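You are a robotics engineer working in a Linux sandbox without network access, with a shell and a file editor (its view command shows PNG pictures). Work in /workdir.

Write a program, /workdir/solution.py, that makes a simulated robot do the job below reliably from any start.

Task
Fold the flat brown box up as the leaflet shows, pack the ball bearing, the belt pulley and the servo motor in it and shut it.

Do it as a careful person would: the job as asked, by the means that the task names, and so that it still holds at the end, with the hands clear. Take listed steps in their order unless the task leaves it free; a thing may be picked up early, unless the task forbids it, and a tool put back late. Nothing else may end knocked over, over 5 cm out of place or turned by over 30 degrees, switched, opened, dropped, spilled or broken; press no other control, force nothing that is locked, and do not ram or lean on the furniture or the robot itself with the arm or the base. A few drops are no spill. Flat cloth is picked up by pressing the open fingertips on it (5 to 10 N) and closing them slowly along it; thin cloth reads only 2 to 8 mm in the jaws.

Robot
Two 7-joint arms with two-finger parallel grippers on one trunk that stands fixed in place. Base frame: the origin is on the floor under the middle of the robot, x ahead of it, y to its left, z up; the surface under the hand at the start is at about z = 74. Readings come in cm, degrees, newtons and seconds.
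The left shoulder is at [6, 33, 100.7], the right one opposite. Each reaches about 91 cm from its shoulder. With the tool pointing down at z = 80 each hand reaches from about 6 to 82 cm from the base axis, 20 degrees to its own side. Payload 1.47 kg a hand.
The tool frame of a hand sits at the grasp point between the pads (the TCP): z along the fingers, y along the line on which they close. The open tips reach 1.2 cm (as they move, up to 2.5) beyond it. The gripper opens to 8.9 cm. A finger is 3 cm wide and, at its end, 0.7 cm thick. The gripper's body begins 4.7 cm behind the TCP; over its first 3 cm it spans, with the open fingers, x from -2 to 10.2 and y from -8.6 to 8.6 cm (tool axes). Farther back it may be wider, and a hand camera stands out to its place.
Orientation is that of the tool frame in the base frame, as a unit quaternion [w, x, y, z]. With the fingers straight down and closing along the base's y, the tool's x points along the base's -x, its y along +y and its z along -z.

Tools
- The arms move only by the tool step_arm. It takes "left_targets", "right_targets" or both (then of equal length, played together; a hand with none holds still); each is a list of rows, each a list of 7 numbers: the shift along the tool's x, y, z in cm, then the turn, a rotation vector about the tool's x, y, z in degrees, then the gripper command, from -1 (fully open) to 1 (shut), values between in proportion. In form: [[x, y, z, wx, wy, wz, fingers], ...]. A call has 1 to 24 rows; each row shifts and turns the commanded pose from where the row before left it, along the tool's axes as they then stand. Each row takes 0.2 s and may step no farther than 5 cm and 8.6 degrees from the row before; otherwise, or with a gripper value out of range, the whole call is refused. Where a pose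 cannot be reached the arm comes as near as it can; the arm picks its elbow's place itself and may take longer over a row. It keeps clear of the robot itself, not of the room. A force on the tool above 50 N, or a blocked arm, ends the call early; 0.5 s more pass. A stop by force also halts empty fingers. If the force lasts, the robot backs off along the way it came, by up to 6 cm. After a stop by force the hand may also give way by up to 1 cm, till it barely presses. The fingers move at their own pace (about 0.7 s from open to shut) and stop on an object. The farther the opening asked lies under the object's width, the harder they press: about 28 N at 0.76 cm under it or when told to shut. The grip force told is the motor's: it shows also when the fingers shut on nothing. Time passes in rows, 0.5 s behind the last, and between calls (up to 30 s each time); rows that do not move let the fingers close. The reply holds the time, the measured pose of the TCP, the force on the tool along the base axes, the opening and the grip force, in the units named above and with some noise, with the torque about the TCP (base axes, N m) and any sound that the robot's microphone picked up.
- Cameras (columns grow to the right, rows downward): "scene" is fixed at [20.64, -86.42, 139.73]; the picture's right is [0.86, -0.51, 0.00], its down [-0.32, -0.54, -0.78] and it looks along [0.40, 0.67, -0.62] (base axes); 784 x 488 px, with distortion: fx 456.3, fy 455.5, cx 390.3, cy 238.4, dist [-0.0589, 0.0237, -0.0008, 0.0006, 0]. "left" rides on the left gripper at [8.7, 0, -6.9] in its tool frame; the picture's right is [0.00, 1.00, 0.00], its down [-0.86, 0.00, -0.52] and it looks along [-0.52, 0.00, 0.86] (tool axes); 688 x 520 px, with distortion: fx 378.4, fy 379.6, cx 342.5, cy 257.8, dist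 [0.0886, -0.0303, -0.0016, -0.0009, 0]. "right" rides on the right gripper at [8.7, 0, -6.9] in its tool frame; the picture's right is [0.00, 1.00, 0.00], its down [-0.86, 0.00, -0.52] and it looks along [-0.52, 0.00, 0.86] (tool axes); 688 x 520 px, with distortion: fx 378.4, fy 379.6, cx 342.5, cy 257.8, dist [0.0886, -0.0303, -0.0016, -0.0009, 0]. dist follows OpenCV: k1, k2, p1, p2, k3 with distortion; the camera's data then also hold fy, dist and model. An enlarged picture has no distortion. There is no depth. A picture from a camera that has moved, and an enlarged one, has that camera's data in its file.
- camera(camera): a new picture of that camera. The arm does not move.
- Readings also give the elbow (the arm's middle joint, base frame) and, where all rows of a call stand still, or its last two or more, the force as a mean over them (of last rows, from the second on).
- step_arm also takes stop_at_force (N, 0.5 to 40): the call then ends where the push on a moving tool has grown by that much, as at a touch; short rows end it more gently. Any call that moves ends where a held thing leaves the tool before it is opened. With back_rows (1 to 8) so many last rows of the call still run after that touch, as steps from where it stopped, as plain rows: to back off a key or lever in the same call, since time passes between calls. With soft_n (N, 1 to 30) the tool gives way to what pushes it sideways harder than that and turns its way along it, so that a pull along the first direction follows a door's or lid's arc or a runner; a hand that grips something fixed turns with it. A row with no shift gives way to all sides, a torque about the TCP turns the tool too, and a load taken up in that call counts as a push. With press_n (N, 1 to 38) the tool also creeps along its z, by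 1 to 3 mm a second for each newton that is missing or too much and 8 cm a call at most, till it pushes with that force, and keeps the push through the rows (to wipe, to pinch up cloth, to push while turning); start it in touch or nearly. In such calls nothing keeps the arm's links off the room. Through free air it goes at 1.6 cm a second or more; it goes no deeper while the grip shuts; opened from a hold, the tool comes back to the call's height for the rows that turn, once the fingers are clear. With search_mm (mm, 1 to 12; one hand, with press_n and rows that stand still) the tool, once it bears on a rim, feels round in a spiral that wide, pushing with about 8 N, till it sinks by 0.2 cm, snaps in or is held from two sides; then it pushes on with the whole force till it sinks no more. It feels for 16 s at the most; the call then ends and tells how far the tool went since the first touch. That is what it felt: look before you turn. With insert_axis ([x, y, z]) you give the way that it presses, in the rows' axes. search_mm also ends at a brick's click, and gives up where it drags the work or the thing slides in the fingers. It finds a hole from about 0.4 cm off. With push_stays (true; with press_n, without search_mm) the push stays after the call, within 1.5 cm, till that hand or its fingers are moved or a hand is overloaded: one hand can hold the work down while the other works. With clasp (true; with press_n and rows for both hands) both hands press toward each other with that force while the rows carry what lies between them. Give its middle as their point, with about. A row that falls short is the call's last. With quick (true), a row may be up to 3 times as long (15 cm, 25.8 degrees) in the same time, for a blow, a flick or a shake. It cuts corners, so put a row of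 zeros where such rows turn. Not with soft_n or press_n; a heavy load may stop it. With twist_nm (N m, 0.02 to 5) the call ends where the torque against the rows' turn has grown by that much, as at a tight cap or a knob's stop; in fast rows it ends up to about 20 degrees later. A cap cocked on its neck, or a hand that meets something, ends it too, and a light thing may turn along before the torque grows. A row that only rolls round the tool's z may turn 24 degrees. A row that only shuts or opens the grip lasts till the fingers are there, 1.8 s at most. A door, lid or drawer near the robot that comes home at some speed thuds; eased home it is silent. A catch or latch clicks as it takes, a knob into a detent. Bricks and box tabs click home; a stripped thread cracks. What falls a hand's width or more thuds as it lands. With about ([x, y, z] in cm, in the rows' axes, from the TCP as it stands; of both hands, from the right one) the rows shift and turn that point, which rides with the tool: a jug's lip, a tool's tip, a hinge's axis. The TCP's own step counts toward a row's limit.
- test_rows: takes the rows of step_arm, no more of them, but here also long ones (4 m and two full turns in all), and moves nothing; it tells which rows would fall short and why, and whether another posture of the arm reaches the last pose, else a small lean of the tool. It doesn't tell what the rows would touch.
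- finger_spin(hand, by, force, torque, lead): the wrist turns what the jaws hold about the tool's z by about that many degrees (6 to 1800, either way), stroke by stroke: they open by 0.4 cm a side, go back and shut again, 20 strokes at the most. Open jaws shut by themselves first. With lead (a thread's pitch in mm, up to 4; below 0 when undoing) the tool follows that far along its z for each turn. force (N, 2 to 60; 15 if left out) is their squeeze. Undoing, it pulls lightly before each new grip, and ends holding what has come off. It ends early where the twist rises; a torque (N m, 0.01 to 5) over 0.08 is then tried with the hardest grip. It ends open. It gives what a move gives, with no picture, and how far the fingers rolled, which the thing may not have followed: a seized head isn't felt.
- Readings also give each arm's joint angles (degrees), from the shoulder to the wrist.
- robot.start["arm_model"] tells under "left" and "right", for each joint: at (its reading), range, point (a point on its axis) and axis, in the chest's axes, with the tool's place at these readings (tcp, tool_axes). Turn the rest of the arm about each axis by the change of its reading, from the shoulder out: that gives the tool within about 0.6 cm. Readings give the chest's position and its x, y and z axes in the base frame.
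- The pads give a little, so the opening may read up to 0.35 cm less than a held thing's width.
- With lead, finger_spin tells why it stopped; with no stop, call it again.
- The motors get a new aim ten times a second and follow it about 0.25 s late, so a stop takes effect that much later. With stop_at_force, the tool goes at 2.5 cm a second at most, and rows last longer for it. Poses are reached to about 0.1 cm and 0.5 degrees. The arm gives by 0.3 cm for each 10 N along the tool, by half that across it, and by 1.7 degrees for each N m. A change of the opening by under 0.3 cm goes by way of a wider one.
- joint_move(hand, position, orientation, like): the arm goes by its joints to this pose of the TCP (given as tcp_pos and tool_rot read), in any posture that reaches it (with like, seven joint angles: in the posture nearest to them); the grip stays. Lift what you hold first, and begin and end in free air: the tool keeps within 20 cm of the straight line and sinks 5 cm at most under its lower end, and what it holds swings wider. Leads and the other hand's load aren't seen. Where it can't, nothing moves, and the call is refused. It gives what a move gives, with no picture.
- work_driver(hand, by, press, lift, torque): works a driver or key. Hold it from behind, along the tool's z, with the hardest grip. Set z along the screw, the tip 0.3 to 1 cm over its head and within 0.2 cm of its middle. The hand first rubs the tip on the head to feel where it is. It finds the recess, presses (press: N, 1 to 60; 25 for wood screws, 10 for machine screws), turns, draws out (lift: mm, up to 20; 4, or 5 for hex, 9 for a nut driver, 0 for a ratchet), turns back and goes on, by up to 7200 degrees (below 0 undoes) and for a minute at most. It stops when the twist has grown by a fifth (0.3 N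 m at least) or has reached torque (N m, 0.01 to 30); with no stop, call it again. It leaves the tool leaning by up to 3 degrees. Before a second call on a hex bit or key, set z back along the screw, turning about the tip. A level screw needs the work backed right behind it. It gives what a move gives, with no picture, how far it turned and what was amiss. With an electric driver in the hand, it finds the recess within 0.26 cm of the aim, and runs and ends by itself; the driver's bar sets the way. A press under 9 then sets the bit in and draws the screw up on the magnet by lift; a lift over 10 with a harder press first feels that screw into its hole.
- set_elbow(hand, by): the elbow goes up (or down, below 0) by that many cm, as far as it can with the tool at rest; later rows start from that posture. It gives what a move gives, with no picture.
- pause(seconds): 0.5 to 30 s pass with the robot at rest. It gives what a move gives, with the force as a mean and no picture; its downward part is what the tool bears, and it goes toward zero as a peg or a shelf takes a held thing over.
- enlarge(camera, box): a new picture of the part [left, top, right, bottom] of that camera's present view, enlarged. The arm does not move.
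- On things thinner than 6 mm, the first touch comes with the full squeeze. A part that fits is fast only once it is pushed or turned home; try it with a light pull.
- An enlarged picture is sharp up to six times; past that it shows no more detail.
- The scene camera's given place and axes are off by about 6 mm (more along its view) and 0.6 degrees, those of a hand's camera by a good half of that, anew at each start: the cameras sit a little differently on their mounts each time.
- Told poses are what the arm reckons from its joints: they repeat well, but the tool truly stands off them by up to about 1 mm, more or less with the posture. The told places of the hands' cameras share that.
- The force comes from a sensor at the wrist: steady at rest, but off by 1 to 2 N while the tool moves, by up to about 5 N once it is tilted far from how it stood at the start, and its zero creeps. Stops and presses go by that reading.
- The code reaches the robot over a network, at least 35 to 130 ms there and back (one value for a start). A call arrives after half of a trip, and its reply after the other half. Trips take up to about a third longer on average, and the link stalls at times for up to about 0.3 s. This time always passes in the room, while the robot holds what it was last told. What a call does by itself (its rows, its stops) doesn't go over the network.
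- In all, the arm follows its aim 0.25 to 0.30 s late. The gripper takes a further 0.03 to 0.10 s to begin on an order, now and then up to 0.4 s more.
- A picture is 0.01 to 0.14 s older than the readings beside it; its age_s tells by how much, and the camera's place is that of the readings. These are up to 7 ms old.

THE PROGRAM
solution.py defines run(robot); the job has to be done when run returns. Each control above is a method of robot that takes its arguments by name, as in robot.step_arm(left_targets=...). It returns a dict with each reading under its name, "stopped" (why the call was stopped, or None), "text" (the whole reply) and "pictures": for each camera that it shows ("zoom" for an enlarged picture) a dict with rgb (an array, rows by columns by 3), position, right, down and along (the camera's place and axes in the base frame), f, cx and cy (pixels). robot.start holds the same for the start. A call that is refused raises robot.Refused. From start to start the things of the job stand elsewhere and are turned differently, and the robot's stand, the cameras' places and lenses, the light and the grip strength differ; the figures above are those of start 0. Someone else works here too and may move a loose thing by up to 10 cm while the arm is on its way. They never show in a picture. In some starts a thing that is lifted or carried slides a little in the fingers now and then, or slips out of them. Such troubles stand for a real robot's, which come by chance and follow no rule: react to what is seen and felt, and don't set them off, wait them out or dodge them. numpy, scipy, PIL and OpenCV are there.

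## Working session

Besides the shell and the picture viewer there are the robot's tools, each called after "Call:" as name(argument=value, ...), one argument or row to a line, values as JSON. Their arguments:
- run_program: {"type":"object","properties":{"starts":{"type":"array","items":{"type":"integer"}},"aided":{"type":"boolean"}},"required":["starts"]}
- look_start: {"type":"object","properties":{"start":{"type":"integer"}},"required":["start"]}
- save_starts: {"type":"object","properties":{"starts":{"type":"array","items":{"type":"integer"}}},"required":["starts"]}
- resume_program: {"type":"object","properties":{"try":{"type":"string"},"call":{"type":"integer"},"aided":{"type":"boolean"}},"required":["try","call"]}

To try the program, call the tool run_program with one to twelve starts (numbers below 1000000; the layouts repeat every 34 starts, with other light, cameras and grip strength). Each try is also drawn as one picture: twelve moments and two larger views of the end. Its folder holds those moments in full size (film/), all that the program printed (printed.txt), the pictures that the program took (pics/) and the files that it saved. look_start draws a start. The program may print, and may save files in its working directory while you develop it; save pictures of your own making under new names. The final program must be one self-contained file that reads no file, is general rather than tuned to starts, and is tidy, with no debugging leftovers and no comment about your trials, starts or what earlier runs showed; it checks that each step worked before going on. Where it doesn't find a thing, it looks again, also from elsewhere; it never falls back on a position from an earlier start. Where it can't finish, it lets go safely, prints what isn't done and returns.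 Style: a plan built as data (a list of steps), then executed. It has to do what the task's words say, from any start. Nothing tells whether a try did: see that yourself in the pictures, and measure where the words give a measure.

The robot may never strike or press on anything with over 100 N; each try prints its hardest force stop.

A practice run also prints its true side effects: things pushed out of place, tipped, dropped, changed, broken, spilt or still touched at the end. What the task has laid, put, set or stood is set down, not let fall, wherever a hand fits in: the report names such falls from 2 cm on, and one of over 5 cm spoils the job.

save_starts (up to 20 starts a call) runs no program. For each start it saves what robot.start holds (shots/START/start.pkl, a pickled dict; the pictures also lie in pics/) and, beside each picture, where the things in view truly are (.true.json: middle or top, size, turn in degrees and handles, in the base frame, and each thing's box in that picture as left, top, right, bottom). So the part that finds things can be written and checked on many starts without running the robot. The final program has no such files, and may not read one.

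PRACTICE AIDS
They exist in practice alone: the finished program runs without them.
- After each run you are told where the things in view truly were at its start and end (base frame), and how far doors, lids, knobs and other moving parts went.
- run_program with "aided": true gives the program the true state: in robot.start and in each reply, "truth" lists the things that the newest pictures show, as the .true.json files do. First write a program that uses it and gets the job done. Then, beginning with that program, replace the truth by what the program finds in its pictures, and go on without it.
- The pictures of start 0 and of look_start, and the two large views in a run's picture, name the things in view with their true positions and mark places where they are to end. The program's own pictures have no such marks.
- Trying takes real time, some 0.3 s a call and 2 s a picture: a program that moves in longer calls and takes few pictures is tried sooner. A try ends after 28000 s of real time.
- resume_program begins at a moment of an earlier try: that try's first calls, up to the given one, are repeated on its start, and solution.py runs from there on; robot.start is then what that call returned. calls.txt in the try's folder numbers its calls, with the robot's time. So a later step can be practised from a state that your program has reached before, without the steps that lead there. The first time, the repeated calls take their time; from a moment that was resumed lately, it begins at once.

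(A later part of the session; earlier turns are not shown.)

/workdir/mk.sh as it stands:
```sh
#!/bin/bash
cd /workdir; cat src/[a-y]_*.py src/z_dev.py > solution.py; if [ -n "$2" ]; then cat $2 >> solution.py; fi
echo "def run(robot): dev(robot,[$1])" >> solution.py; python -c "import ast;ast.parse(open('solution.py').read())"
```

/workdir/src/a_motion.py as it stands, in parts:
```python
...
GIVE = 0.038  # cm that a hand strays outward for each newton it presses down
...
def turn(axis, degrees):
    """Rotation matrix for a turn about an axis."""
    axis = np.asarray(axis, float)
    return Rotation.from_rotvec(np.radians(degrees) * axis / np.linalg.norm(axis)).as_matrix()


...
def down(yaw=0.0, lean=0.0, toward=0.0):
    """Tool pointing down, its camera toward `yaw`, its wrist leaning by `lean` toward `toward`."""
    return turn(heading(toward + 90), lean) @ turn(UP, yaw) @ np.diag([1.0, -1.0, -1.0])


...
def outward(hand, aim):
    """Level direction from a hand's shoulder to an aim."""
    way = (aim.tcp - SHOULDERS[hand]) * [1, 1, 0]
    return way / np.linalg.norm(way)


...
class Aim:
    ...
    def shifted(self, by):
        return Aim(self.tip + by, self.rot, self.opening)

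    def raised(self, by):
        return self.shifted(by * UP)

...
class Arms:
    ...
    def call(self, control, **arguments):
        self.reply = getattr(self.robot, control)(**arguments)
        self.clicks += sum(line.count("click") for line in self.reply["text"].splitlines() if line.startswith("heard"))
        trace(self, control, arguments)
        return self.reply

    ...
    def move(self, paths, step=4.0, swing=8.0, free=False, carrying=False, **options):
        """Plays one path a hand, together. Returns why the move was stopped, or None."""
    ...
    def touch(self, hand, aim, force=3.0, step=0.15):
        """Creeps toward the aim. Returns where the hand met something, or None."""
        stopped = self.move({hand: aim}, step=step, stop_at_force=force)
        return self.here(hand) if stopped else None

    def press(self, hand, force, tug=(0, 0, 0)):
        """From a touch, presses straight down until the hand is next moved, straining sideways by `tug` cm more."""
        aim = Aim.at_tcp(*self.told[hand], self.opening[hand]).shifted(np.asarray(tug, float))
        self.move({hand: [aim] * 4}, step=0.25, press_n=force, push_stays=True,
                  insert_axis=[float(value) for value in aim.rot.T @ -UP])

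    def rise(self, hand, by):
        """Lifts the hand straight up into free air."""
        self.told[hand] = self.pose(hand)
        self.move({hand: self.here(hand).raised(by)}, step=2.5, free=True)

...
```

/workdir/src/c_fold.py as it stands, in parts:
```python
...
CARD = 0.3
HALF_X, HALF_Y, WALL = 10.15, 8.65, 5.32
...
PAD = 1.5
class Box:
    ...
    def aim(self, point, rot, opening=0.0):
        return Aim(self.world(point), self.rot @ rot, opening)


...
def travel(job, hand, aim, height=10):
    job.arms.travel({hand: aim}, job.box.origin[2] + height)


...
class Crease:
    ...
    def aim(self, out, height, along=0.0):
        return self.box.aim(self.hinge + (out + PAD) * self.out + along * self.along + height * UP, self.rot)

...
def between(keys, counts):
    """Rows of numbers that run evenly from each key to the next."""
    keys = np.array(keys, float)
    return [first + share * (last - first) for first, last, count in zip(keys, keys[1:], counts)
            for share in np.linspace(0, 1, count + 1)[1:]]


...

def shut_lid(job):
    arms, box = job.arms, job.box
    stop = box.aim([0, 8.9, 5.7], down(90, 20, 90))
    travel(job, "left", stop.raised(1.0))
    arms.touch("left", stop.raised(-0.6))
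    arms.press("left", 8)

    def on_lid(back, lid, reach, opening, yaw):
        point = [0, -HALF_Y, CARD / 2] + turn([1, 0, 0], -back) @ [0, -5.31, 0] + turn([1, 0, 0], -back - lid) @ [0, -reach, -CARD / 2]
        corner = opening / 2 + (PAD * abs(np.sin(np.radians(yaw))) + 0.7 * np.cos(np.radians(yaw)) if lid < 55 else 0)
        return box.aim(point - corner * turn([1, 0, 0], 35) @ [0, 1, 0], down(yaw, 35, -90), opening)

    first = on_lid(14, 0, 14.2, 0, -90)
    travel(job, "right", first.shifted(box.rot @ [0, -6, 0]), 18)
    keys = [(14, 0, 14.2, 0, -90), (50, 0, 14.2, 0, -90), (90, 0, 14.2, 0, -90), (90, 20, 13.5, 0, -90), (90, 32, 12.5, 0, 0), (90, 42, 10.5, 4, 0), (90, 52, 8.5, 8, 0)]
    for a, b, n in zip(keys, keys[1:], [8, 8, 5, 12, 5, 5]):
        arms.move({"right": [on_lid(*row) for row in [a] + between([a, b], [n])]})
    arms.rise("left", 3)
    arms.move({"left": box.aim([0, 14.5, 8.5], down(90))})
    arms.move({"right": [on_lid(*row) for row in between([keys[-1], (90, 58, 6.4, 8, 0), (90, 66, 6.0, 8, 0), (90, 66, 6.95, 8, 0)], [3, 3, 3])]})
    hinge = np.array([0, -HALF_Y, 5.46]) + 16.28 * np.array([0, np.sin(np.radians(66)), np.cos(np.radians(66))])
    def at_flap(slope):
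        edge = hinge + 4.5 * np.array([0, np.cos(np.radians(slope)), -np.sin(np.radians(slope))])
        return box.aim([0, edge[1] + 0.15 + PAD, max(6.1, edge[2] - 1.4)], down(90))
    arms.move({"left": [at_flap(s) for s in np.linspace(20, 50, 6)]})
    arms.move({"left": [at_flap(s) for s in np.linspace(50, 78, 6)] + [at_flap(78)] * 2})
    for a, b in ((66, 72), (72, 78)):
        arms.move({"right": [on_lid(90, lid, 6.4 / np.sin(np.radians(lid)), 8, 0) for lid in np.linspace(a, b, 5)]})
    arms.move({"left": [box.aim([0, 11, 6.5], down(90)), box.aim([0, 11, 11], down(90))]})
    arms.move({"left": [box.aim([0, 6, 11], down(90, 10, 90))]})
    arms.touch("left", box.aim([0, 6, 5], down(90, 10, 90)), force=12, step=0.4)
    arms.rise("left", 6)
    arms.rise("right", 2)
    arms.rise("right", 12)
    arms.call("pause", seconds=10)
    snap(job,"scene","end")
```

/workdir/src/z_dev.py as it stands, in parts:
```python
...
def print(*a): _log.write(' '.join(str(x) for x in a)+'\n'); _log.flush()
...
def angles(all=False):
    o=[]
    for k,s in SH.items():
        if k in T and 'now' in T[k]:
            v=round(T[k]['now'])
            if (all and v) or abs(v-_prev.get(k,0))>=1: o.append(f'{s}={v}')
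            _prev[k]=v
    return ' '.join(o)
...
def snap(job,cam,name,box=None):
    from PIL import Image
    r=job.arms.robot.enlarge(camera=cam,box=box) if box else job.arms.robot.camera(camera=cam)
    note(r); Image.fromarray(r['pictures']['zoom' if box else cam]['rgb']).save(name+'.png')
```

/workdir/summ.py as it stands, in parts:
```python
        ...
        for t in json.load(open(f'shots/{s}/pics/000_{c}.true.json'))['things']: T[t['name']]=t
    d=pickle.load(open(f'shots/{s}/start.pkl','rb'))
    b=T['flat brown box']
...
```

```bash
cd /workdir; python - <<'E'
s=open('/workdir/src/c_fold.py').read()
i=s.index("def shut_lid(")
s=s[:i]+'''def shut_lid(job):
    arms, box = job.arms, job.box
    hinge = np.array([0, -HALF_Y, 5.46])

    def guide():
        stop = box.aim([0, 8.9, 5.7], down(90, 20, 90))
        arms.move({"left": stop.raised(0.6)}, swing=5)
        arms.touch("left", stop.raised(-0.6))
        arms.press("left", 8, -GIVE * 8 * outward("left", stop))

    def on_lid(back, lid, reach):
        swung = turn([1, 0, 0], -back - lid)
        point = [0, -HALF_Y, CARD / 2] + turn([1, 0, 0], -back) @ [0, -5.31, 0] + swung @ [0, -reach, -CARD / 2]
        rot = down(-90, 35, -90)
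        side = 1 if back + lid < 145 else -1
        return box.aim(point + side * PAD * (swung @ [0, 1, 0] * 0 + rot[:, 0]) - side * PAD * (swung @ [0, 1, 0]), rot)

    def at_flap(slope):
        edge = hinge + turn([1, 0, 0], 26) @ [0, 16.28, 0] + turn([1, 0, 0], -slope) @ [0, 4.5, 0]
        return box.aim([0, edge[1] + 0.15 + PAD, max(6.2, edge[2] - 1.6)], down(90))

    travel(job, "left", box.aim([0, 8.9, 7], down(90, 20, 90)))
    guide()
    travel(job, "right", on_lid(14, 0, 12.7).shifted(box.rot @ [0, -6, 0]), 18)
    keys = [(14, 0, 12.7), (90, 0, 12.7), (90, 20, 12), (90, 48, 7), (90, 52, 7)]
    arms.move({"right": [on_lid(*row) for row in keys[:1] + between(keys, [14, 5, 8, 1])]})
    arms.rise("left", 3)
    arms.move({"left": box.aim([0, 14.5, 8.5], down(90))})
    arms.move({"right": [on_lid(90, lid, 7) for lid in np.linspace(52, 64, 5)]})
    arms.move({"left": [at_flap(slope) for slope in np.linspace(15, 76, 12)]})
    guide()
    arms.move({"right": [on_lid(90, lid, 7) for lid in np.linspace(64, 76, 4)]})
    arms.move({"right": [on_lid(90, lid, 7) for lid in np.linspace(76, 88, 4)]})
    arms.touch("right", on_lid(90, 90, 7).raised(-1.0), force=12, step=0.1)
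    arms.rise("left", 8)
    arms.rise("right", 1.5)
    arms.rise("right", 12)
    arms.call("pause", seconds=10)
    snap(job,"left","end")
    print(angles(True))
    snap(job,"scene","end2")
'''
s=s.replace("side * PAD * (swung @ [0, 1, 0] * 0 + rot[:, 0]) - side * PAD * (swung @ [0, 1, 0])","side * PAD * (rot[:, 0] - swung[:, 1])")
open('/workdir/src/c_fold.py','w').write(s)
E
./mk.sh "(shut_lid,)"
```

```text
(no output)
```

Call:
resume_program(
  try="046_start4",
  call=175,
  aided=true,
)

```text
start 4: the program ran to its end; ended at 473 s after 23 calls; force stops 0; side effects: none; picture: runs/048_start4/film.png
truly, at the start (base frame, cm): flat brown box middle [57.1, -11.5, 74.1], turned 176.0 degrees; ball bearing middle [64.2, 15.6, 74.9], turned -74.0 degrees; flat brown box inside top [57.1, -11.7, 74.3], turned 176.0 degrees; belt pulley middle [65.1, 25.3, 74.9], turned 76.0 degrees; servo motor middle [56.3, 15.7, 74.9], turned 77.0 degrees; flat brown box back wall middle [56.2, -22.8, 74.1], turned to -0.0 degrees (shut 90.0, open 0.0); flat brown box right back ear middle [43.5, -21.7, 74.1], turned to 0.0 degrees (shut 90.0, open 0.0); flat brown box right side middle [44.3, -10.5, 74.1], turned to 0.0 degrees (shut 90.0, open 0.0); flat brown box lid middle [55.4, -33.6, 74.1], turned to 0.0 degrees (shut 90.0, open 0.0); flat brown box right lid wing middle [43.6, -33.0, 74.1], turned to 0.0 degrees (shut 90.0, open 0.0); flat brown box left back ear middle [69.0, -23.7, 74.1], turned to 0.0 degrees (shut 90.0, open 0.0); flat brown box front wall middle [57.9, -0.2, 74.1], turned to -0.0 degrees (shut 90.0, open 0.0); flat brown box right front ear middle [45.2, 0.7, 74.1], turned to -0.0 degrees (shut 90.0, open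 0.0); flat brown box left side middle [69.9, -12.5, 74.1], turned to 0.0 degrees (shut 90.0, open 0.0); flat brown box wall top middle [58.2, 2.8, 74.1], turned to -0.0 degrees (shut 90.0, open 0.0); flat brown box left lid wing middle [67.1, -34.8, 74.1], turned to 0.0 degrees (shut 90.0, open 0.0)
truly, at the end (base frame, cm): flat brown box middle [53.8, -5.6, 74.1], turned 178.0 degrees; ball bearing middle [64.2, 15.6, 74.9], turned -74.0 degrees; belt pulley middle [65.1, 25.3, 74.9], turned 76.0 degrees; servo motor middle [56.3, 15.7, 74.9], turned 77.0 degrees; flat brown box lid flap middle [54.0, 1.8, 80.7], turned to 92.5 degrees (shut 90.0, open 0.0); flat brown box wall top middle [54.0, 2.8, 79.5], turned to 79.8 degrees (shut 90.0, open 0.0); flat brown box inner wall middle [54.0, 2.4, 77.0], turned to 99.3 degrees (shut 90.0, open 0.0); flat brown box front wall middle [54.0, 3.1, 76.8], turned to 89.5 degrees (shut 90.0, open 0.0); flat brown box lid middle [53.7, -6.6, 81.2], turned to 81.2 degrees (shut 90.0, open 0.0); flat brown box right front ear middle [46.8, 3.0, 76.9], turned to 89.6 degrees (shut 90.0, open 0.0); flat brown box right lid wing middle [44.1, -5.5, 79.2], turned to 90.9 degrees (shut 90.0, open 0.0); flat brown box left lid wing middle [63.4, -6.1, 79.2], turned to 90.3 degrees (shut 90.0, open 0.0); flat brown box right side middle [43.6, -5.3, 76.8], turned to 88.9 degrees (shut 90.0, open 0.0); flat brown box left side middle [64.0, -5.9, 76.8], turned to 88.9 degrees (shut 90.0, open 0.0); flat brown box back wall middle [53.5, -14.4, 76.8], turned to 86.6 degrees (shut 90.0, open 0.0); box leaflet middle [88.2, -16.7, 87.3], turned -91.0 degrees
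truly, parts that move: flat brown box back wall turns from 90 (shut) to 0 (open) degrees: -0 at the start, -0 to 90.5 on the way, 86.6 at the end; flat brown box right back ear turns from 90 (shut) to 0 (open) degrees: 0 at the start, 0 to 90.1 on the way, 89.4 at the end; flat brown box right side turns from 90 (shut) to 0 (open) degrees: 0 at the start, 0 to 88.9 on the way, 88.9 at the end; flat brown box lid turns from 90 (shut) to 0 (open) degrees: 0 at the start, 0 to 81.2 on the way, 81.2 at the end; flat brown box right lid wing turns from 90 (shut) to 0 (open) degrees: 0 at the start, 0 to 90.9 on the way, 90.9 at the end; flat brown box left back ear turns from 90 (shut) to 0 (open) degrees: 0 at the start, 0 to 90.1 on the way, 89.4 at the end; flat brown box front wall turns from 90 (shut) to 0 (open) degrees: -0 at the start, -0 to 89.6 on the way, 89.5 at the end; flat brown box right front ear turns from 90 (shut) to 0 (open) degrees: -0 at the start, -0 to 89.9 on the way, 89.6 at the end
```

```bash
cd /workdir; ./lg
```

```text
/workdir/runs/048_start4/
Sf=89 Sn=89 Efn=90 Ebf=81 Ebn=81 FW=90 WT=79 IW=100 Wf=90 Wn=91 FL=54
== shut_lid t= 423.2
  1 mv L[0.03 8.81 6.96] BW=25
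  4 press L[-0.03 8.97 5.52]F[0.6 -1.4 7.4] 
  6 mv L[-0.03 9.05 5.48]F[-1.0 0.3 8.6] R[-0.10 -4.07 14.57]F[0.3 -1.6 1.4] Ebn=90 BW=90 LID=30
  7 mv R[-0.08 -3.27 9.88]F[-0.7 -0.9 1.7] Ebf=90 LID=52
  8 mv L[-0.27 9.13 8.01] LID=51
  9 mv L[-0.00 14.49 8.53] box[-0.0 0.3 0.1]0/0 LID=50
 10 mv R[-0.03 -2.57 8.89]F[0.9 -1.1 3.0] box[-0.0 0.4 0.1]0/0 LID=61
 11 mv L[0.04 8.76 6.58]F[0.8 2.6 0.3] LID=62 FL=106
 12 mv L[0.06 8.93 6.31] FL=92
 13 touch L[0.03 8.96 5.73] FL=86
 14 press L[0.04 8.94 5.70]F[0.3 0.8 8.2] 
 15 mv R[-0.08 -2.52 8.76]F[-9.7 -9.8 21.0] LID=61
 16 mv L[0.12 9.26 5.59]F[0.9 5.1 7.6] R[0.21 -2.37 8.65]F[-13.7 -12.1 38.0] box[0.3 0.5 0.1]1/0 LID=62 FL=85
 17 touch L[-0.27 8.81 5.40]F[-2.9 -0.1 6.8] R[0.33 -2.34 8.49] box[0.1 -0.5 0.1]1/0 Ebf=89 Ebn=89 WT=80 IW=99 BW=87 LID=81 FL=92
 21 pause 
Sf=89 Sn=89 Efn=90 Ebf=89 Ebn=89 FW=90 WT=80 IW=99 BW=87 LID=81 Wf=90 Wn=91 FL=92
END Sf=89 Sn=89 Efn=90 Ebf=89 Ebn=89 FW=90 WT=80 IW=99 BW=87 LID=81 Wf=90 Wn=91 FL=92
```

```bash
cd /workdir; python - <<'E'
s=open('/workdir/src/c_fold.py').read()
i=s.index('''    guide()
    arms.move({"right": [on_lid(90, lid, 7) for lid in np.linspace(64, 76, 4)]})''')
j=s.index('    arms.call("pause", seconds=10)')
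s=s[:i]+'''    arms.move({"right": [on_lid(90, lid, 7) for lid in np.linspace(64, 76, 4)]})
    arms.move({"right": [on_lid(90, lid, 7) for lid in np.linspace(76, 86, 4)]})
    arms.move({"left": [box.aim([0, 10.5, 6.6], down(90)), box.aim([0, 10.5, 11], down(90))]})
    arms.rise("right", 10)
    travel(job, "right", box.aim([0, -22, 16], down(-90)))
    arms.move({"left": [box.aim([0, 5.5, 11], down(90))]})
    arms.touch("left", box.aim([0, 5.5, 4.5], down(90)), force=12, step=0.4)
    arms.rise("left", 8)
'''+s[j:]
s=s.replace("max(6.2, edge[2] - 1.6)","max(6.0, edge[2] - 2.0)")
open('/workdir/src/c_fold.py','w').write(s)
E
./mk.sh "(shut_lid,)"
```

```text
(no output)
```

Call:
resume_program(
  try="046_start4",
  call=175,
  aided=true,
)

```text
start 4: the program ran to its end; ended at 474 s after 22 calls; force stops 0; side effects: none; picture: runs/049_start4/film.png
truly, at the start (base frame, cm): flat brown box middle [57.1, -11.5, 74.1], turned 176.0 degrees; ball bearing middle [64.2, 15.6, 74.9], turned -74.0 degrees; flat brown box inside top [57.1, -11.7, 74.3], turned 176.0 degrees; belt pulley middle [65.1, 25.3, 74.9], turned 76.0 degrees; servo motor middle [56.3, 15.7, 74.9], turned 77.0 degrees; flat brown box back wall middle [56.2, -22.8, 74.1], turned to -0.0 degrees (shut 90.0, open 0.0); flat brown box right back ear middle [43.5, -21.7, 74.1], turned to 0.0 degrees (shut 90.0, open 0.0); flat brown box right side middle [44.3, -10.5, 74.1], turned to 0.0 degrees (shut 90.0, open 0.0); flat brown box lid middle [55.4, -33.6, 74.1], turned to 0.0 degrees (shut 90.0, open 0.0); flat brown box right lid wing middle [43.6, -33.0, 74.1], turned to 0.0 degrees (shut 90.0, open 0.0); flat brown box left back ear middle [69.0, -23.7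, 74.1], turned to 0.0 degrees (shut 90.0, open 0.0); flat brown box front wall middle [57.9, -0.2, 74.1], turned to -0.0 degrees (shut 90.0, open 0.0); flat brown box right front ear middle [45.2, 0.7, 74.1], turned to -0.0 degrees (shut 90.0, open 0.0); flat brown box left side middle [69.9, -12.5, 74.1], turned to 0.0 degrees (shut 90.0, open 0.0); flat brown box wall top middle [58.2, 2.8, 74.1], turned to -0.0 degrees (shut 90.0, open 0.0); flat brown box left lid wing middle [67.1, -34.8, 74.1], turned to 0.0 degrees (shut 90.0, open 0.0)
truly, at the end (base frame, cm): flat brown box middle [53.8, -4.8, 74.1], turned 177.0 degrees; servo motor middle [56.3, 15.7, 74.9], turned 77.0 degrees; flat brown box wall top middle [54.2, 3.6, 79.5], turned to 79.5 degrees (shut 90.0, open 0.0); flat brown box lid middle [53.8, -5.3, 79.1], turned to 92.3 degrees (shut 90.0, open 0.0); flat brown box inner wall middle [54.2, 3.2, 77.0], turned to 99.6 degrees (shut 90.0, open 0.0); flat brown box front wall middle [54.3, 3.9, 76.8], turned to 89.6 degrees (shut 90.0, open 0.0); flat brown box right lid wing middle [44.1, -4.5, 77.0], turned to 90.9 degrees (shut 90.0, open 0.0); flat brown box left lid wing middle [63.5, -5.5, 77.0], turned to 90.3 degrees (shut 90.0, open 0.0); flat brown box right side middle [43.6, -4.2, 76.8], turned to 89.5 degrees (shut 90.0, open 0.0); flat brown box left side middle [64.0, -5.3, 76.8], turned to 89.5 degrees (shut 90.0, open 0.0); flat brown box back wall middle [53.3, -13.4, 76.8], turned to 90.0 degrees (shut 90.0, open 0.0); box leaflet middle [88.2, -16.7, 87.3], turned -91.0 degrees
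truly, parts that move: flat brown box back wall turns from 90 (shut) to 0 (open) degrees: -0 at the start, -0 to 90.5 on the way, 90 at the end; flat brown box right back ear turns from 90 (shut) to 0 (open) degrees: 0 at the start, 0 to 90 on the way, 89.6 at the end; flat brown box right side turns from 90 (shut) to 0 (open) degrees: 0 at the start, 0 to 89.5 on the way, 89.5 at the end; flat brown box lid turns from 90 (shut) to 0 (open) degrees: 0 at the start, 0 to 92.3 on the way, 92.3 at the end; flat brown box right lid wing turns from 90 (shut) to 0 (open) degrees: 0 at the start, 0 to 90.9 on the way, 90.9 at the end; flat brown box left back ear turns from 90 (shut) to 0 (open) degrees: 0 at the start, 0 to 90 on the way, 89.8 at the end; flat brown box front wall turns from 90 (shut) to 0 (open) degrees: -0 at the start, -0 to 89.6 on the way, 89.6 at the end; flat brown box right front ear turns from 90 (shut) to 0 (open) degrees: -0 at the start, -0 to 89.9 on the way, 89.6 at the end
```

```bash
cd /workdir; ./lg
```

```text
/workdir/runs/049_start4/
Sf=89 Sn=89 Efn=90 Ebf=81 Ebn=81 FW=90 WT=79 IW=100 Wf=90 Wn=91 FL=54
== shut_lid t= 423.2
  1 mv L[0.03 8.81 6.96] BW=25
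  4 press L[-0.03 8.97 5.52]F[0.6 -1.4 7.4] 
  6 mv R[-0.12 -4.04 14.60]F[-0.0 -1.1 1.8] Ebn=90 BW=90 LID=30
  7 mv R[-0.09 -3.28 9.89]F[0.7 -0.9 2.1] Ebf=90 LID=52
  8 mv L[-0.30 9.08 7.94] LID=51
 10 mv R[0.00 -2.56 8.84]F[1.3 -1.0 2.9] box[-0.0 0.2 0.1]0/0 LID=62
 11 mv L[0.08 8.80 6.27]F[0.4 2.7 0.5] LID=63 FL=104
 12 mv R[0.01 -2.22 8.15]F[-3.1 -4.8 10.2] box[0.1 0.3 0.1]0/0 LID=70 FL=108
 13 mv L[0.01 9.27 5.90]F[0.8 7.1 0.5] R[0.10 -2.09 7.59]F[-4.2 -6.1 16.2] box[0.2 0.3 0.1]0/0 LID=76 FL=103
 14 mv L[0.03 10.55 11.10] R[0.00 -1.86 6.95]F[1.1 -1.0 3.9] box[0.1 0.3 0.1]0/0 LID=84 FL=95
 15 mv R[-0.10 -1.86 16.71] box[0.1 0.4 0.1]0/0 
 18 touch L[0.11 5.44 5.10]F[-1.3 1.5 9.0] box[0.1 0.3 0.1]0/0 Sf=90 Sn=90 WT=80 LID=92 FL=88
 20 pause 
Sf=90 Sn=90 Efn=90 Ebf=90 Ebn=90 FW=90 WT=80 IW=100 BW=90 LID=92 Wf=90 Wn=91 FL=88
END Sf=90 Sn=90 Efn=90 Ebf=90 Ebn=90 FW=90 WT=80 IW=100 BW=90 LID=92 Wf=90 Wn=91 FL=88
```

View /workdir/runs/049_start4/film.png

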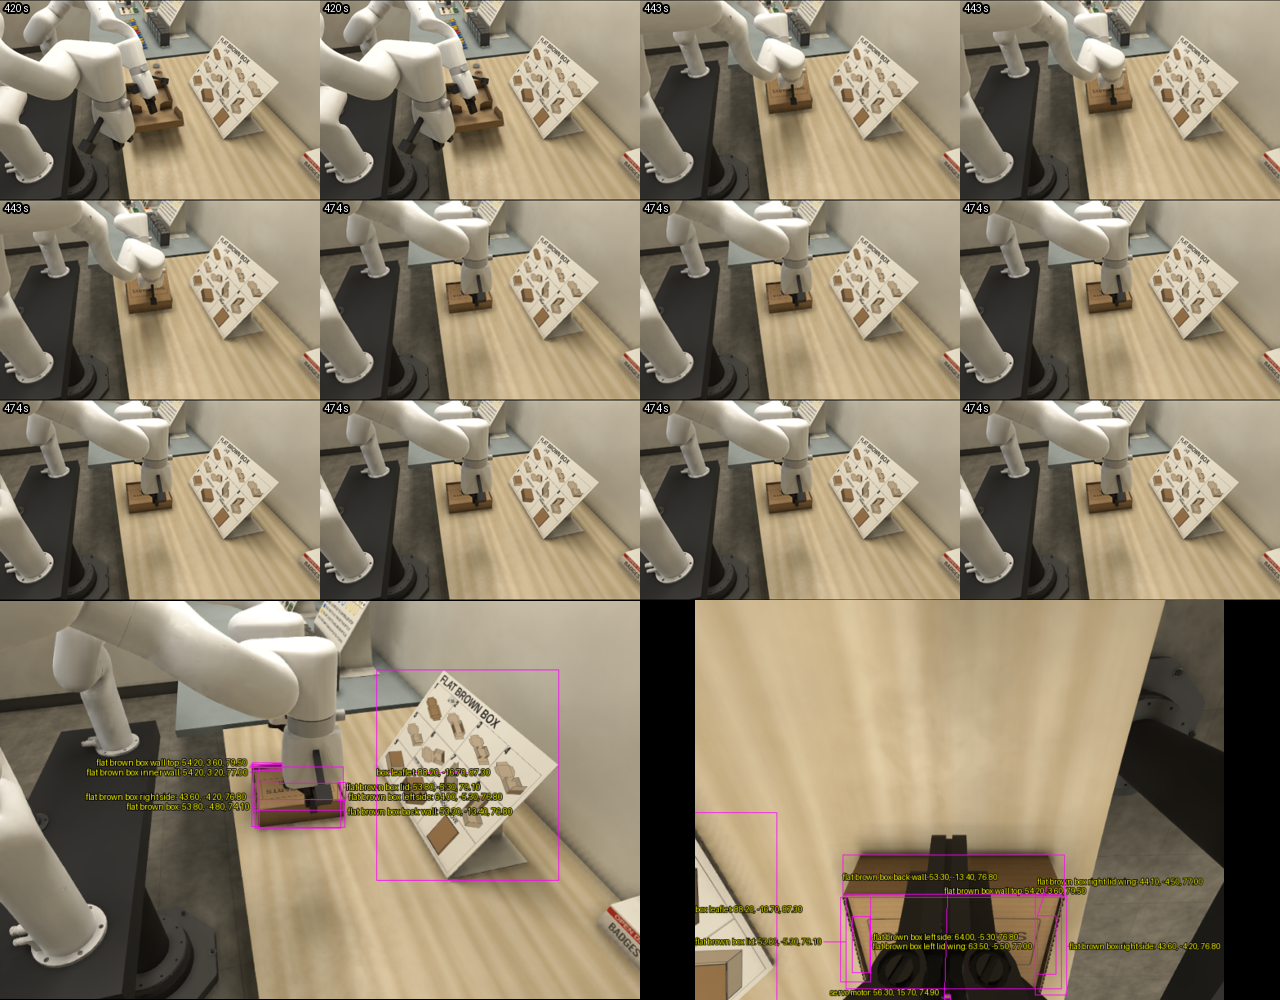

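```bash
cd /workdir; cp -r src src_049; cat > dev/sheet.py <<'E'
import pickle,numpy as np,cv2,sys
cam=sys.argv[1]; T=[]
for s in range(36):
    d=pickle.load(open(f'shots/{s%34}/start.pkl','rb')); im=cv2.resize(d['pictures'][cam]['rgb'],(275,208),interpolation=cv2.INTER_AREA)
    cv2.putText(im,str(s),(4,14),0,0.5,(255,0,0),1); T.append(im)
cv2.imwrite('v/a.png',np.vstack([np.hstack(T[i*6:i*6+6]) for i in range(6)])[:,:,::-1])
E
python dev/sheet.py right
```

```text
(no output)
```

View /workdir/v/a.png

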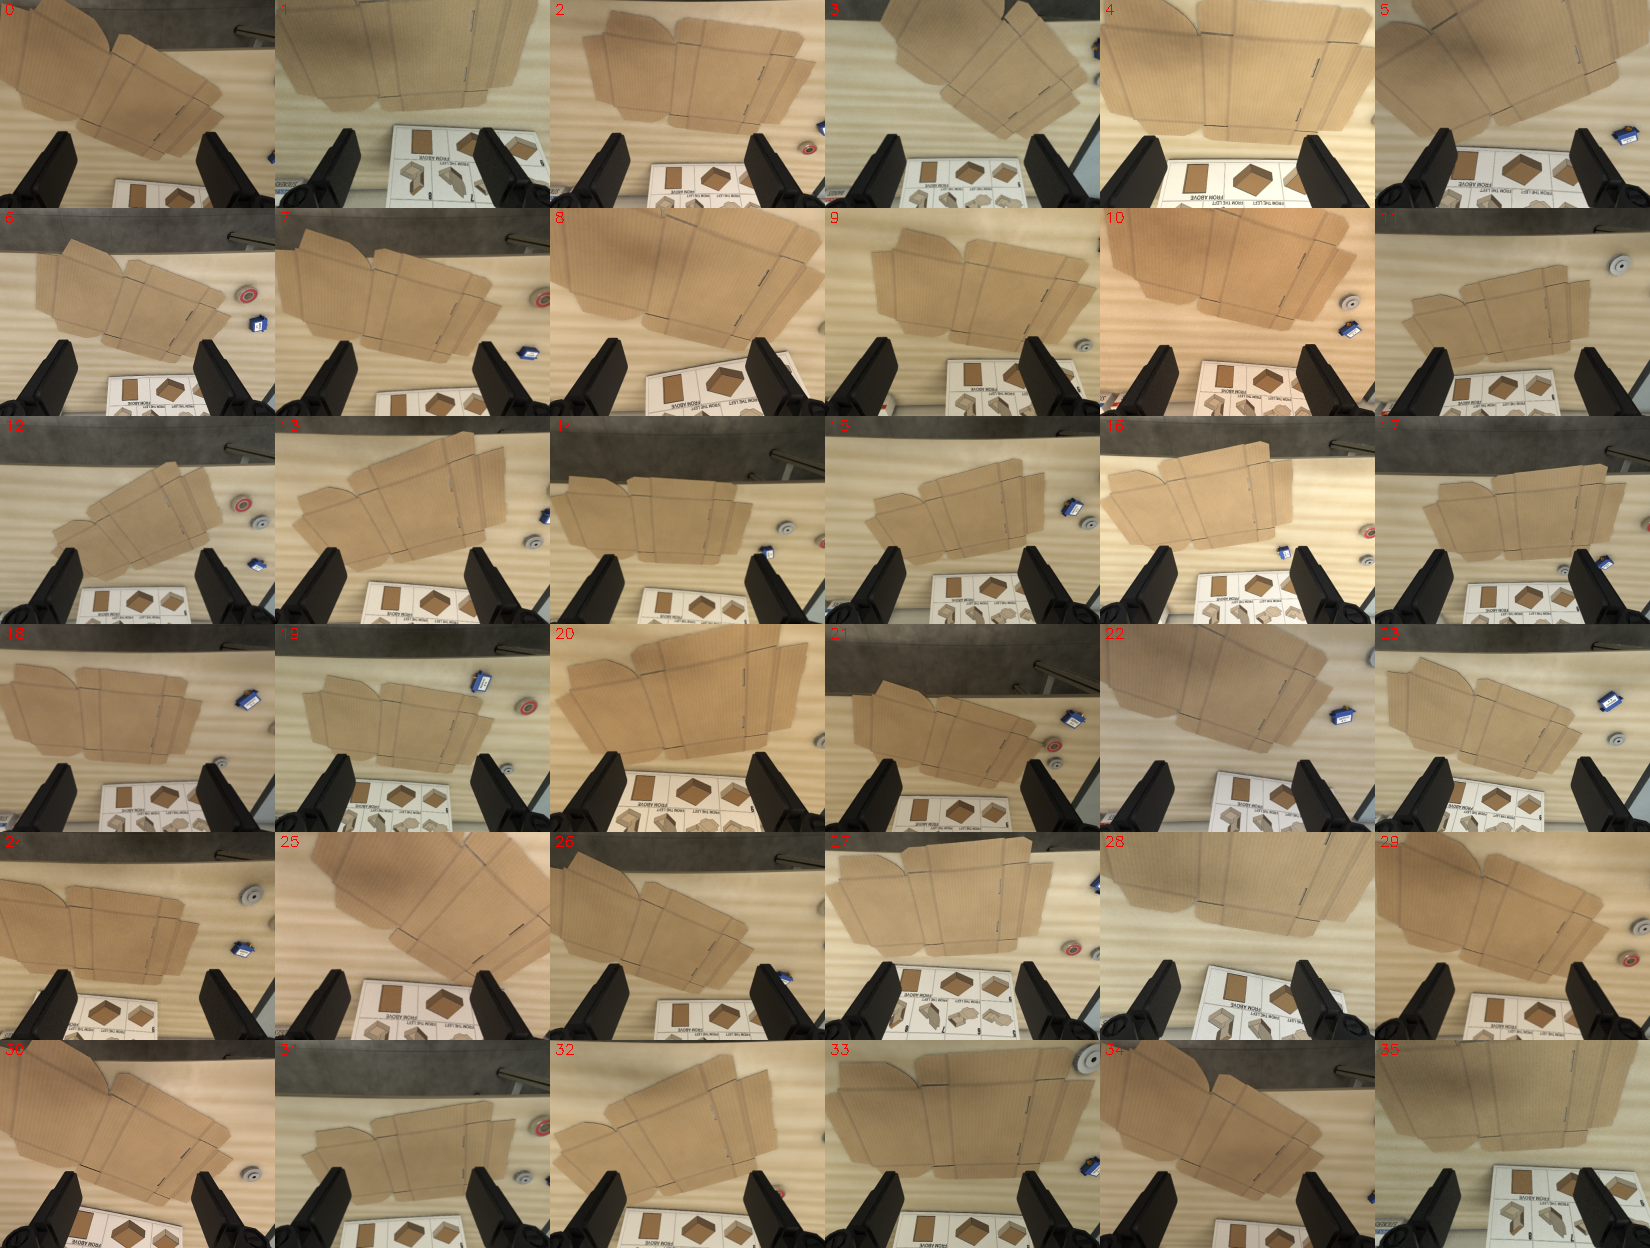

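```bash
cd /workdir; cat > dev/sheet2.py <<'E'
import pickle,numpy as np,cv2,sys,json
sys.path.insert(0,'dev'); from top import *
T=[]
for s in range(35):
    d=pickle.load(open(f'shots/{s%34}/start.pkl','rb')); 
    a=top(d['pictures']['right'],25,100,-70,45,2.6); b=top(d['pictures']['left'],25,100,-70,45,2.6)
    im=np.where((a.sum(2)>b.sum(2))[...,None],a,b).copy()
    for x in (40,50,60,70,80): cv2.line(im,(0,int((100-x)*2.6)),(6,int((100-x)*2.6)),(255,0,0),1)
    x0=52;y0=-16
    cv2.rectangle(im,(int((45-y0-20)*2.6),int((100-x0-15.5)*2.6)),(int((45-y0+34.7)*2.6),int((100-x0+15.5)*2.6)),(0,255,0),1)
    cv2.putText(im,str(s),(8,14),0,0.5,(255,0,0),1); T.append(im)
cv2.imwrite('v/a.png',np.vstack([np.hstack(T[i*5:i*5+5]) for i in range(7)])[:,:,::-1])
E
python dev/sheet2.py
```

```text
(no output)
```

View /workdir/v/a.png

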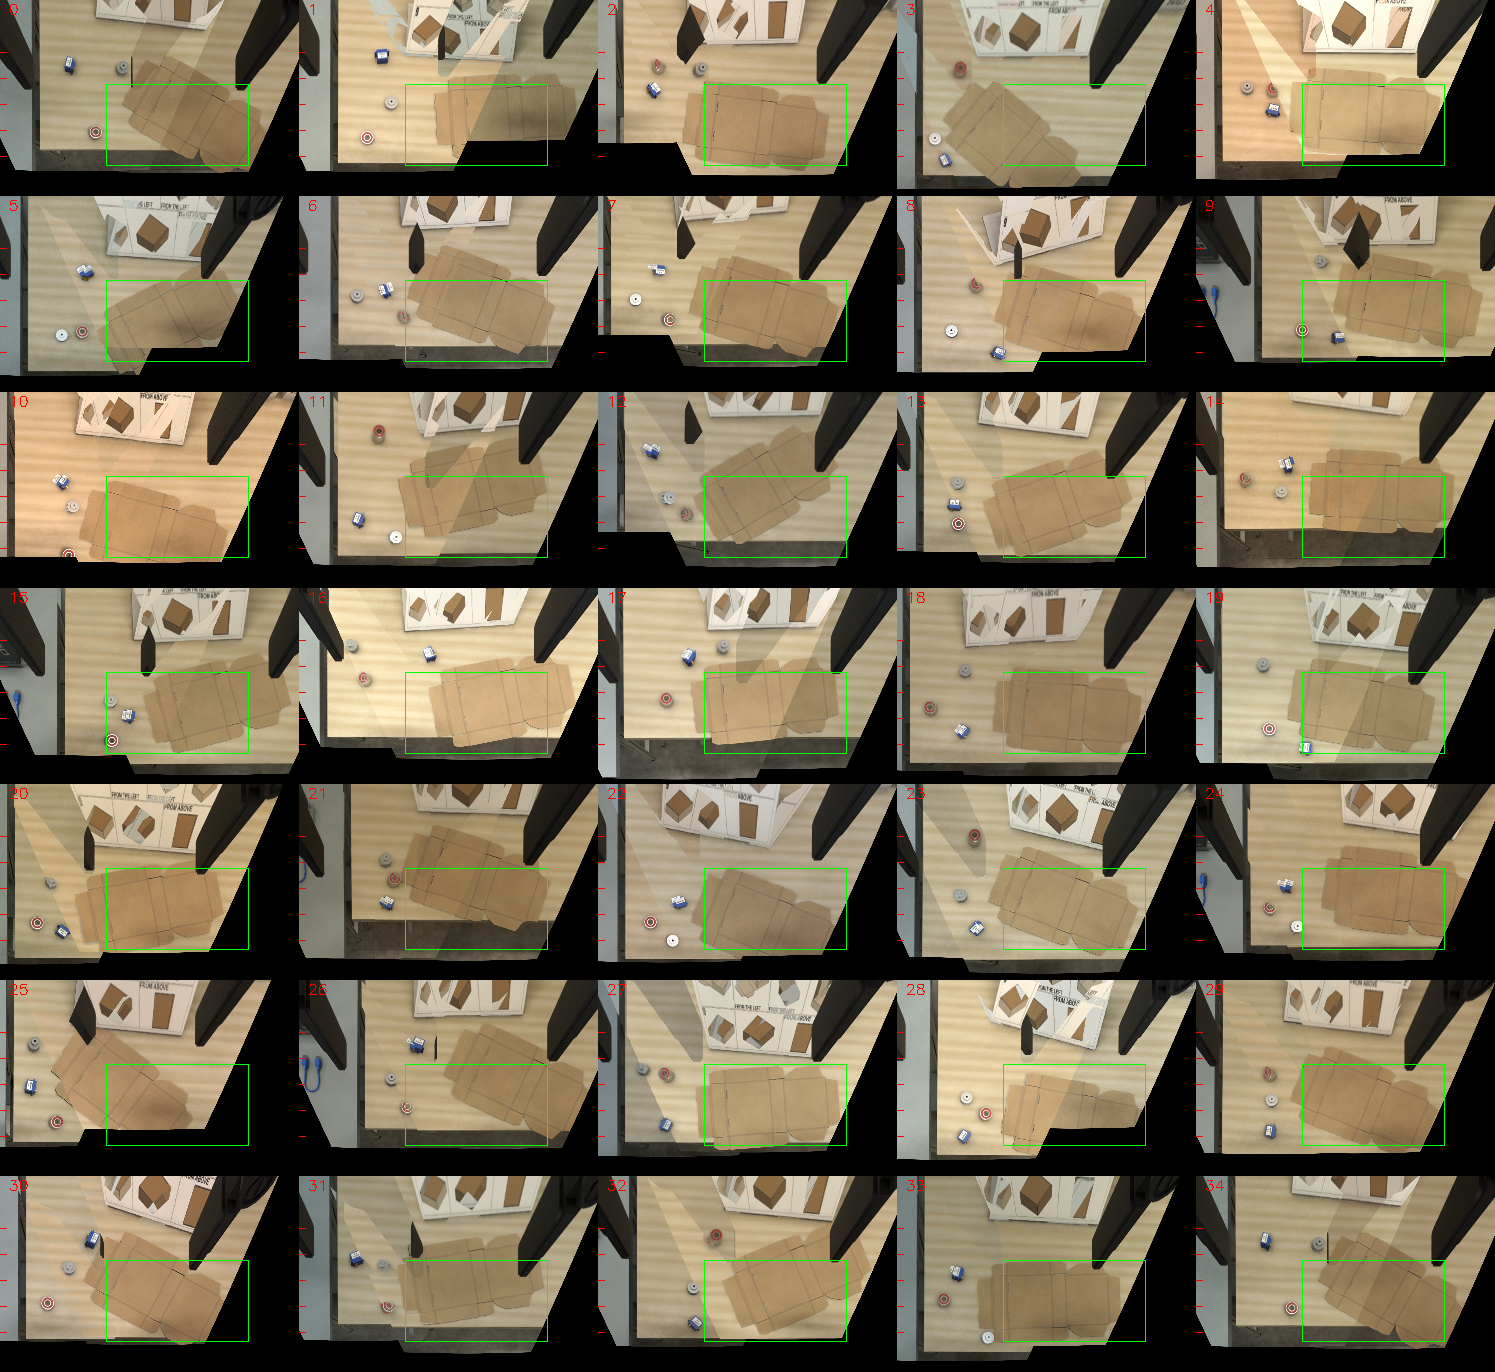

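```bash
cd /workdir; python - <<'E'
import pickle,numpy as np,cv2,json,sys
sys.path.insert(0,'dev'); from top import *
d=pickle.load(open('shots/18/start.pkl','rb')); p=d['pictures']['right']; print({k:v for k,v in p.items() if k!='rgb'})
a=cv2.resize(p['rgb'],None,fx=2,fy=2,interpolation=cv2.INTER_CUBIC)
R=[]
for s in (4,8,10,18,22,28,5,16,21,25):
    d=pickle.load(open(f'shots/{s}/start.pkl','rb')); p=d['pictures']['left']
    T={t['name']:t for t in json.load(open(f'shots/{s}/pics/000_left.true.json'))['things']}
    col=[]
    for n in ('ball bearing','belt pulley','servo motor'):
        if n in T:
            c=T[n]['centre']; im=top(p,c[0]-4.3,c[0]+4.3,c[1]-4.3,c[1]+4.3,16,75.8)[:137,:137].copy()
            cv2.putText(im,str(int(T[n]['yaw'])),(2,12),0,0.4,(255,0,0),1); cv2.circle(im,(69,69),1,(0,255,0),-1)
        else: im=np.zeros((137,137,3),'u1')
        col.append(im)
    R.append(np.vstack(col))
b=np.hstack(R); b=np.pad(b,((0,0),(0,a.shape[1]-b.shape[1]),(0,0)))
cv2.imwrite('v/a.png',np.vstack([a,b])[:,:,::-1])
E
```

```text
{'position': array([ 29.22, -10.12, 114.72]), 'right': array([-0.003 ,  1.    , -0.0021]), 'down': array([0.855 , 0.0037, 0.5186]), 'along': array([ 5.186e-01, -3.000e-04, -8.550e-01]), 'f': 378.4, 'cx': 342.5, 'cy': 257.8, 'fy': 379.6, 'dist': array([ 0.0886, -0.0303, -0.0016, -0.0009,  0.    ]), 'model': 'radial', 'age_s': 0.026}
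```

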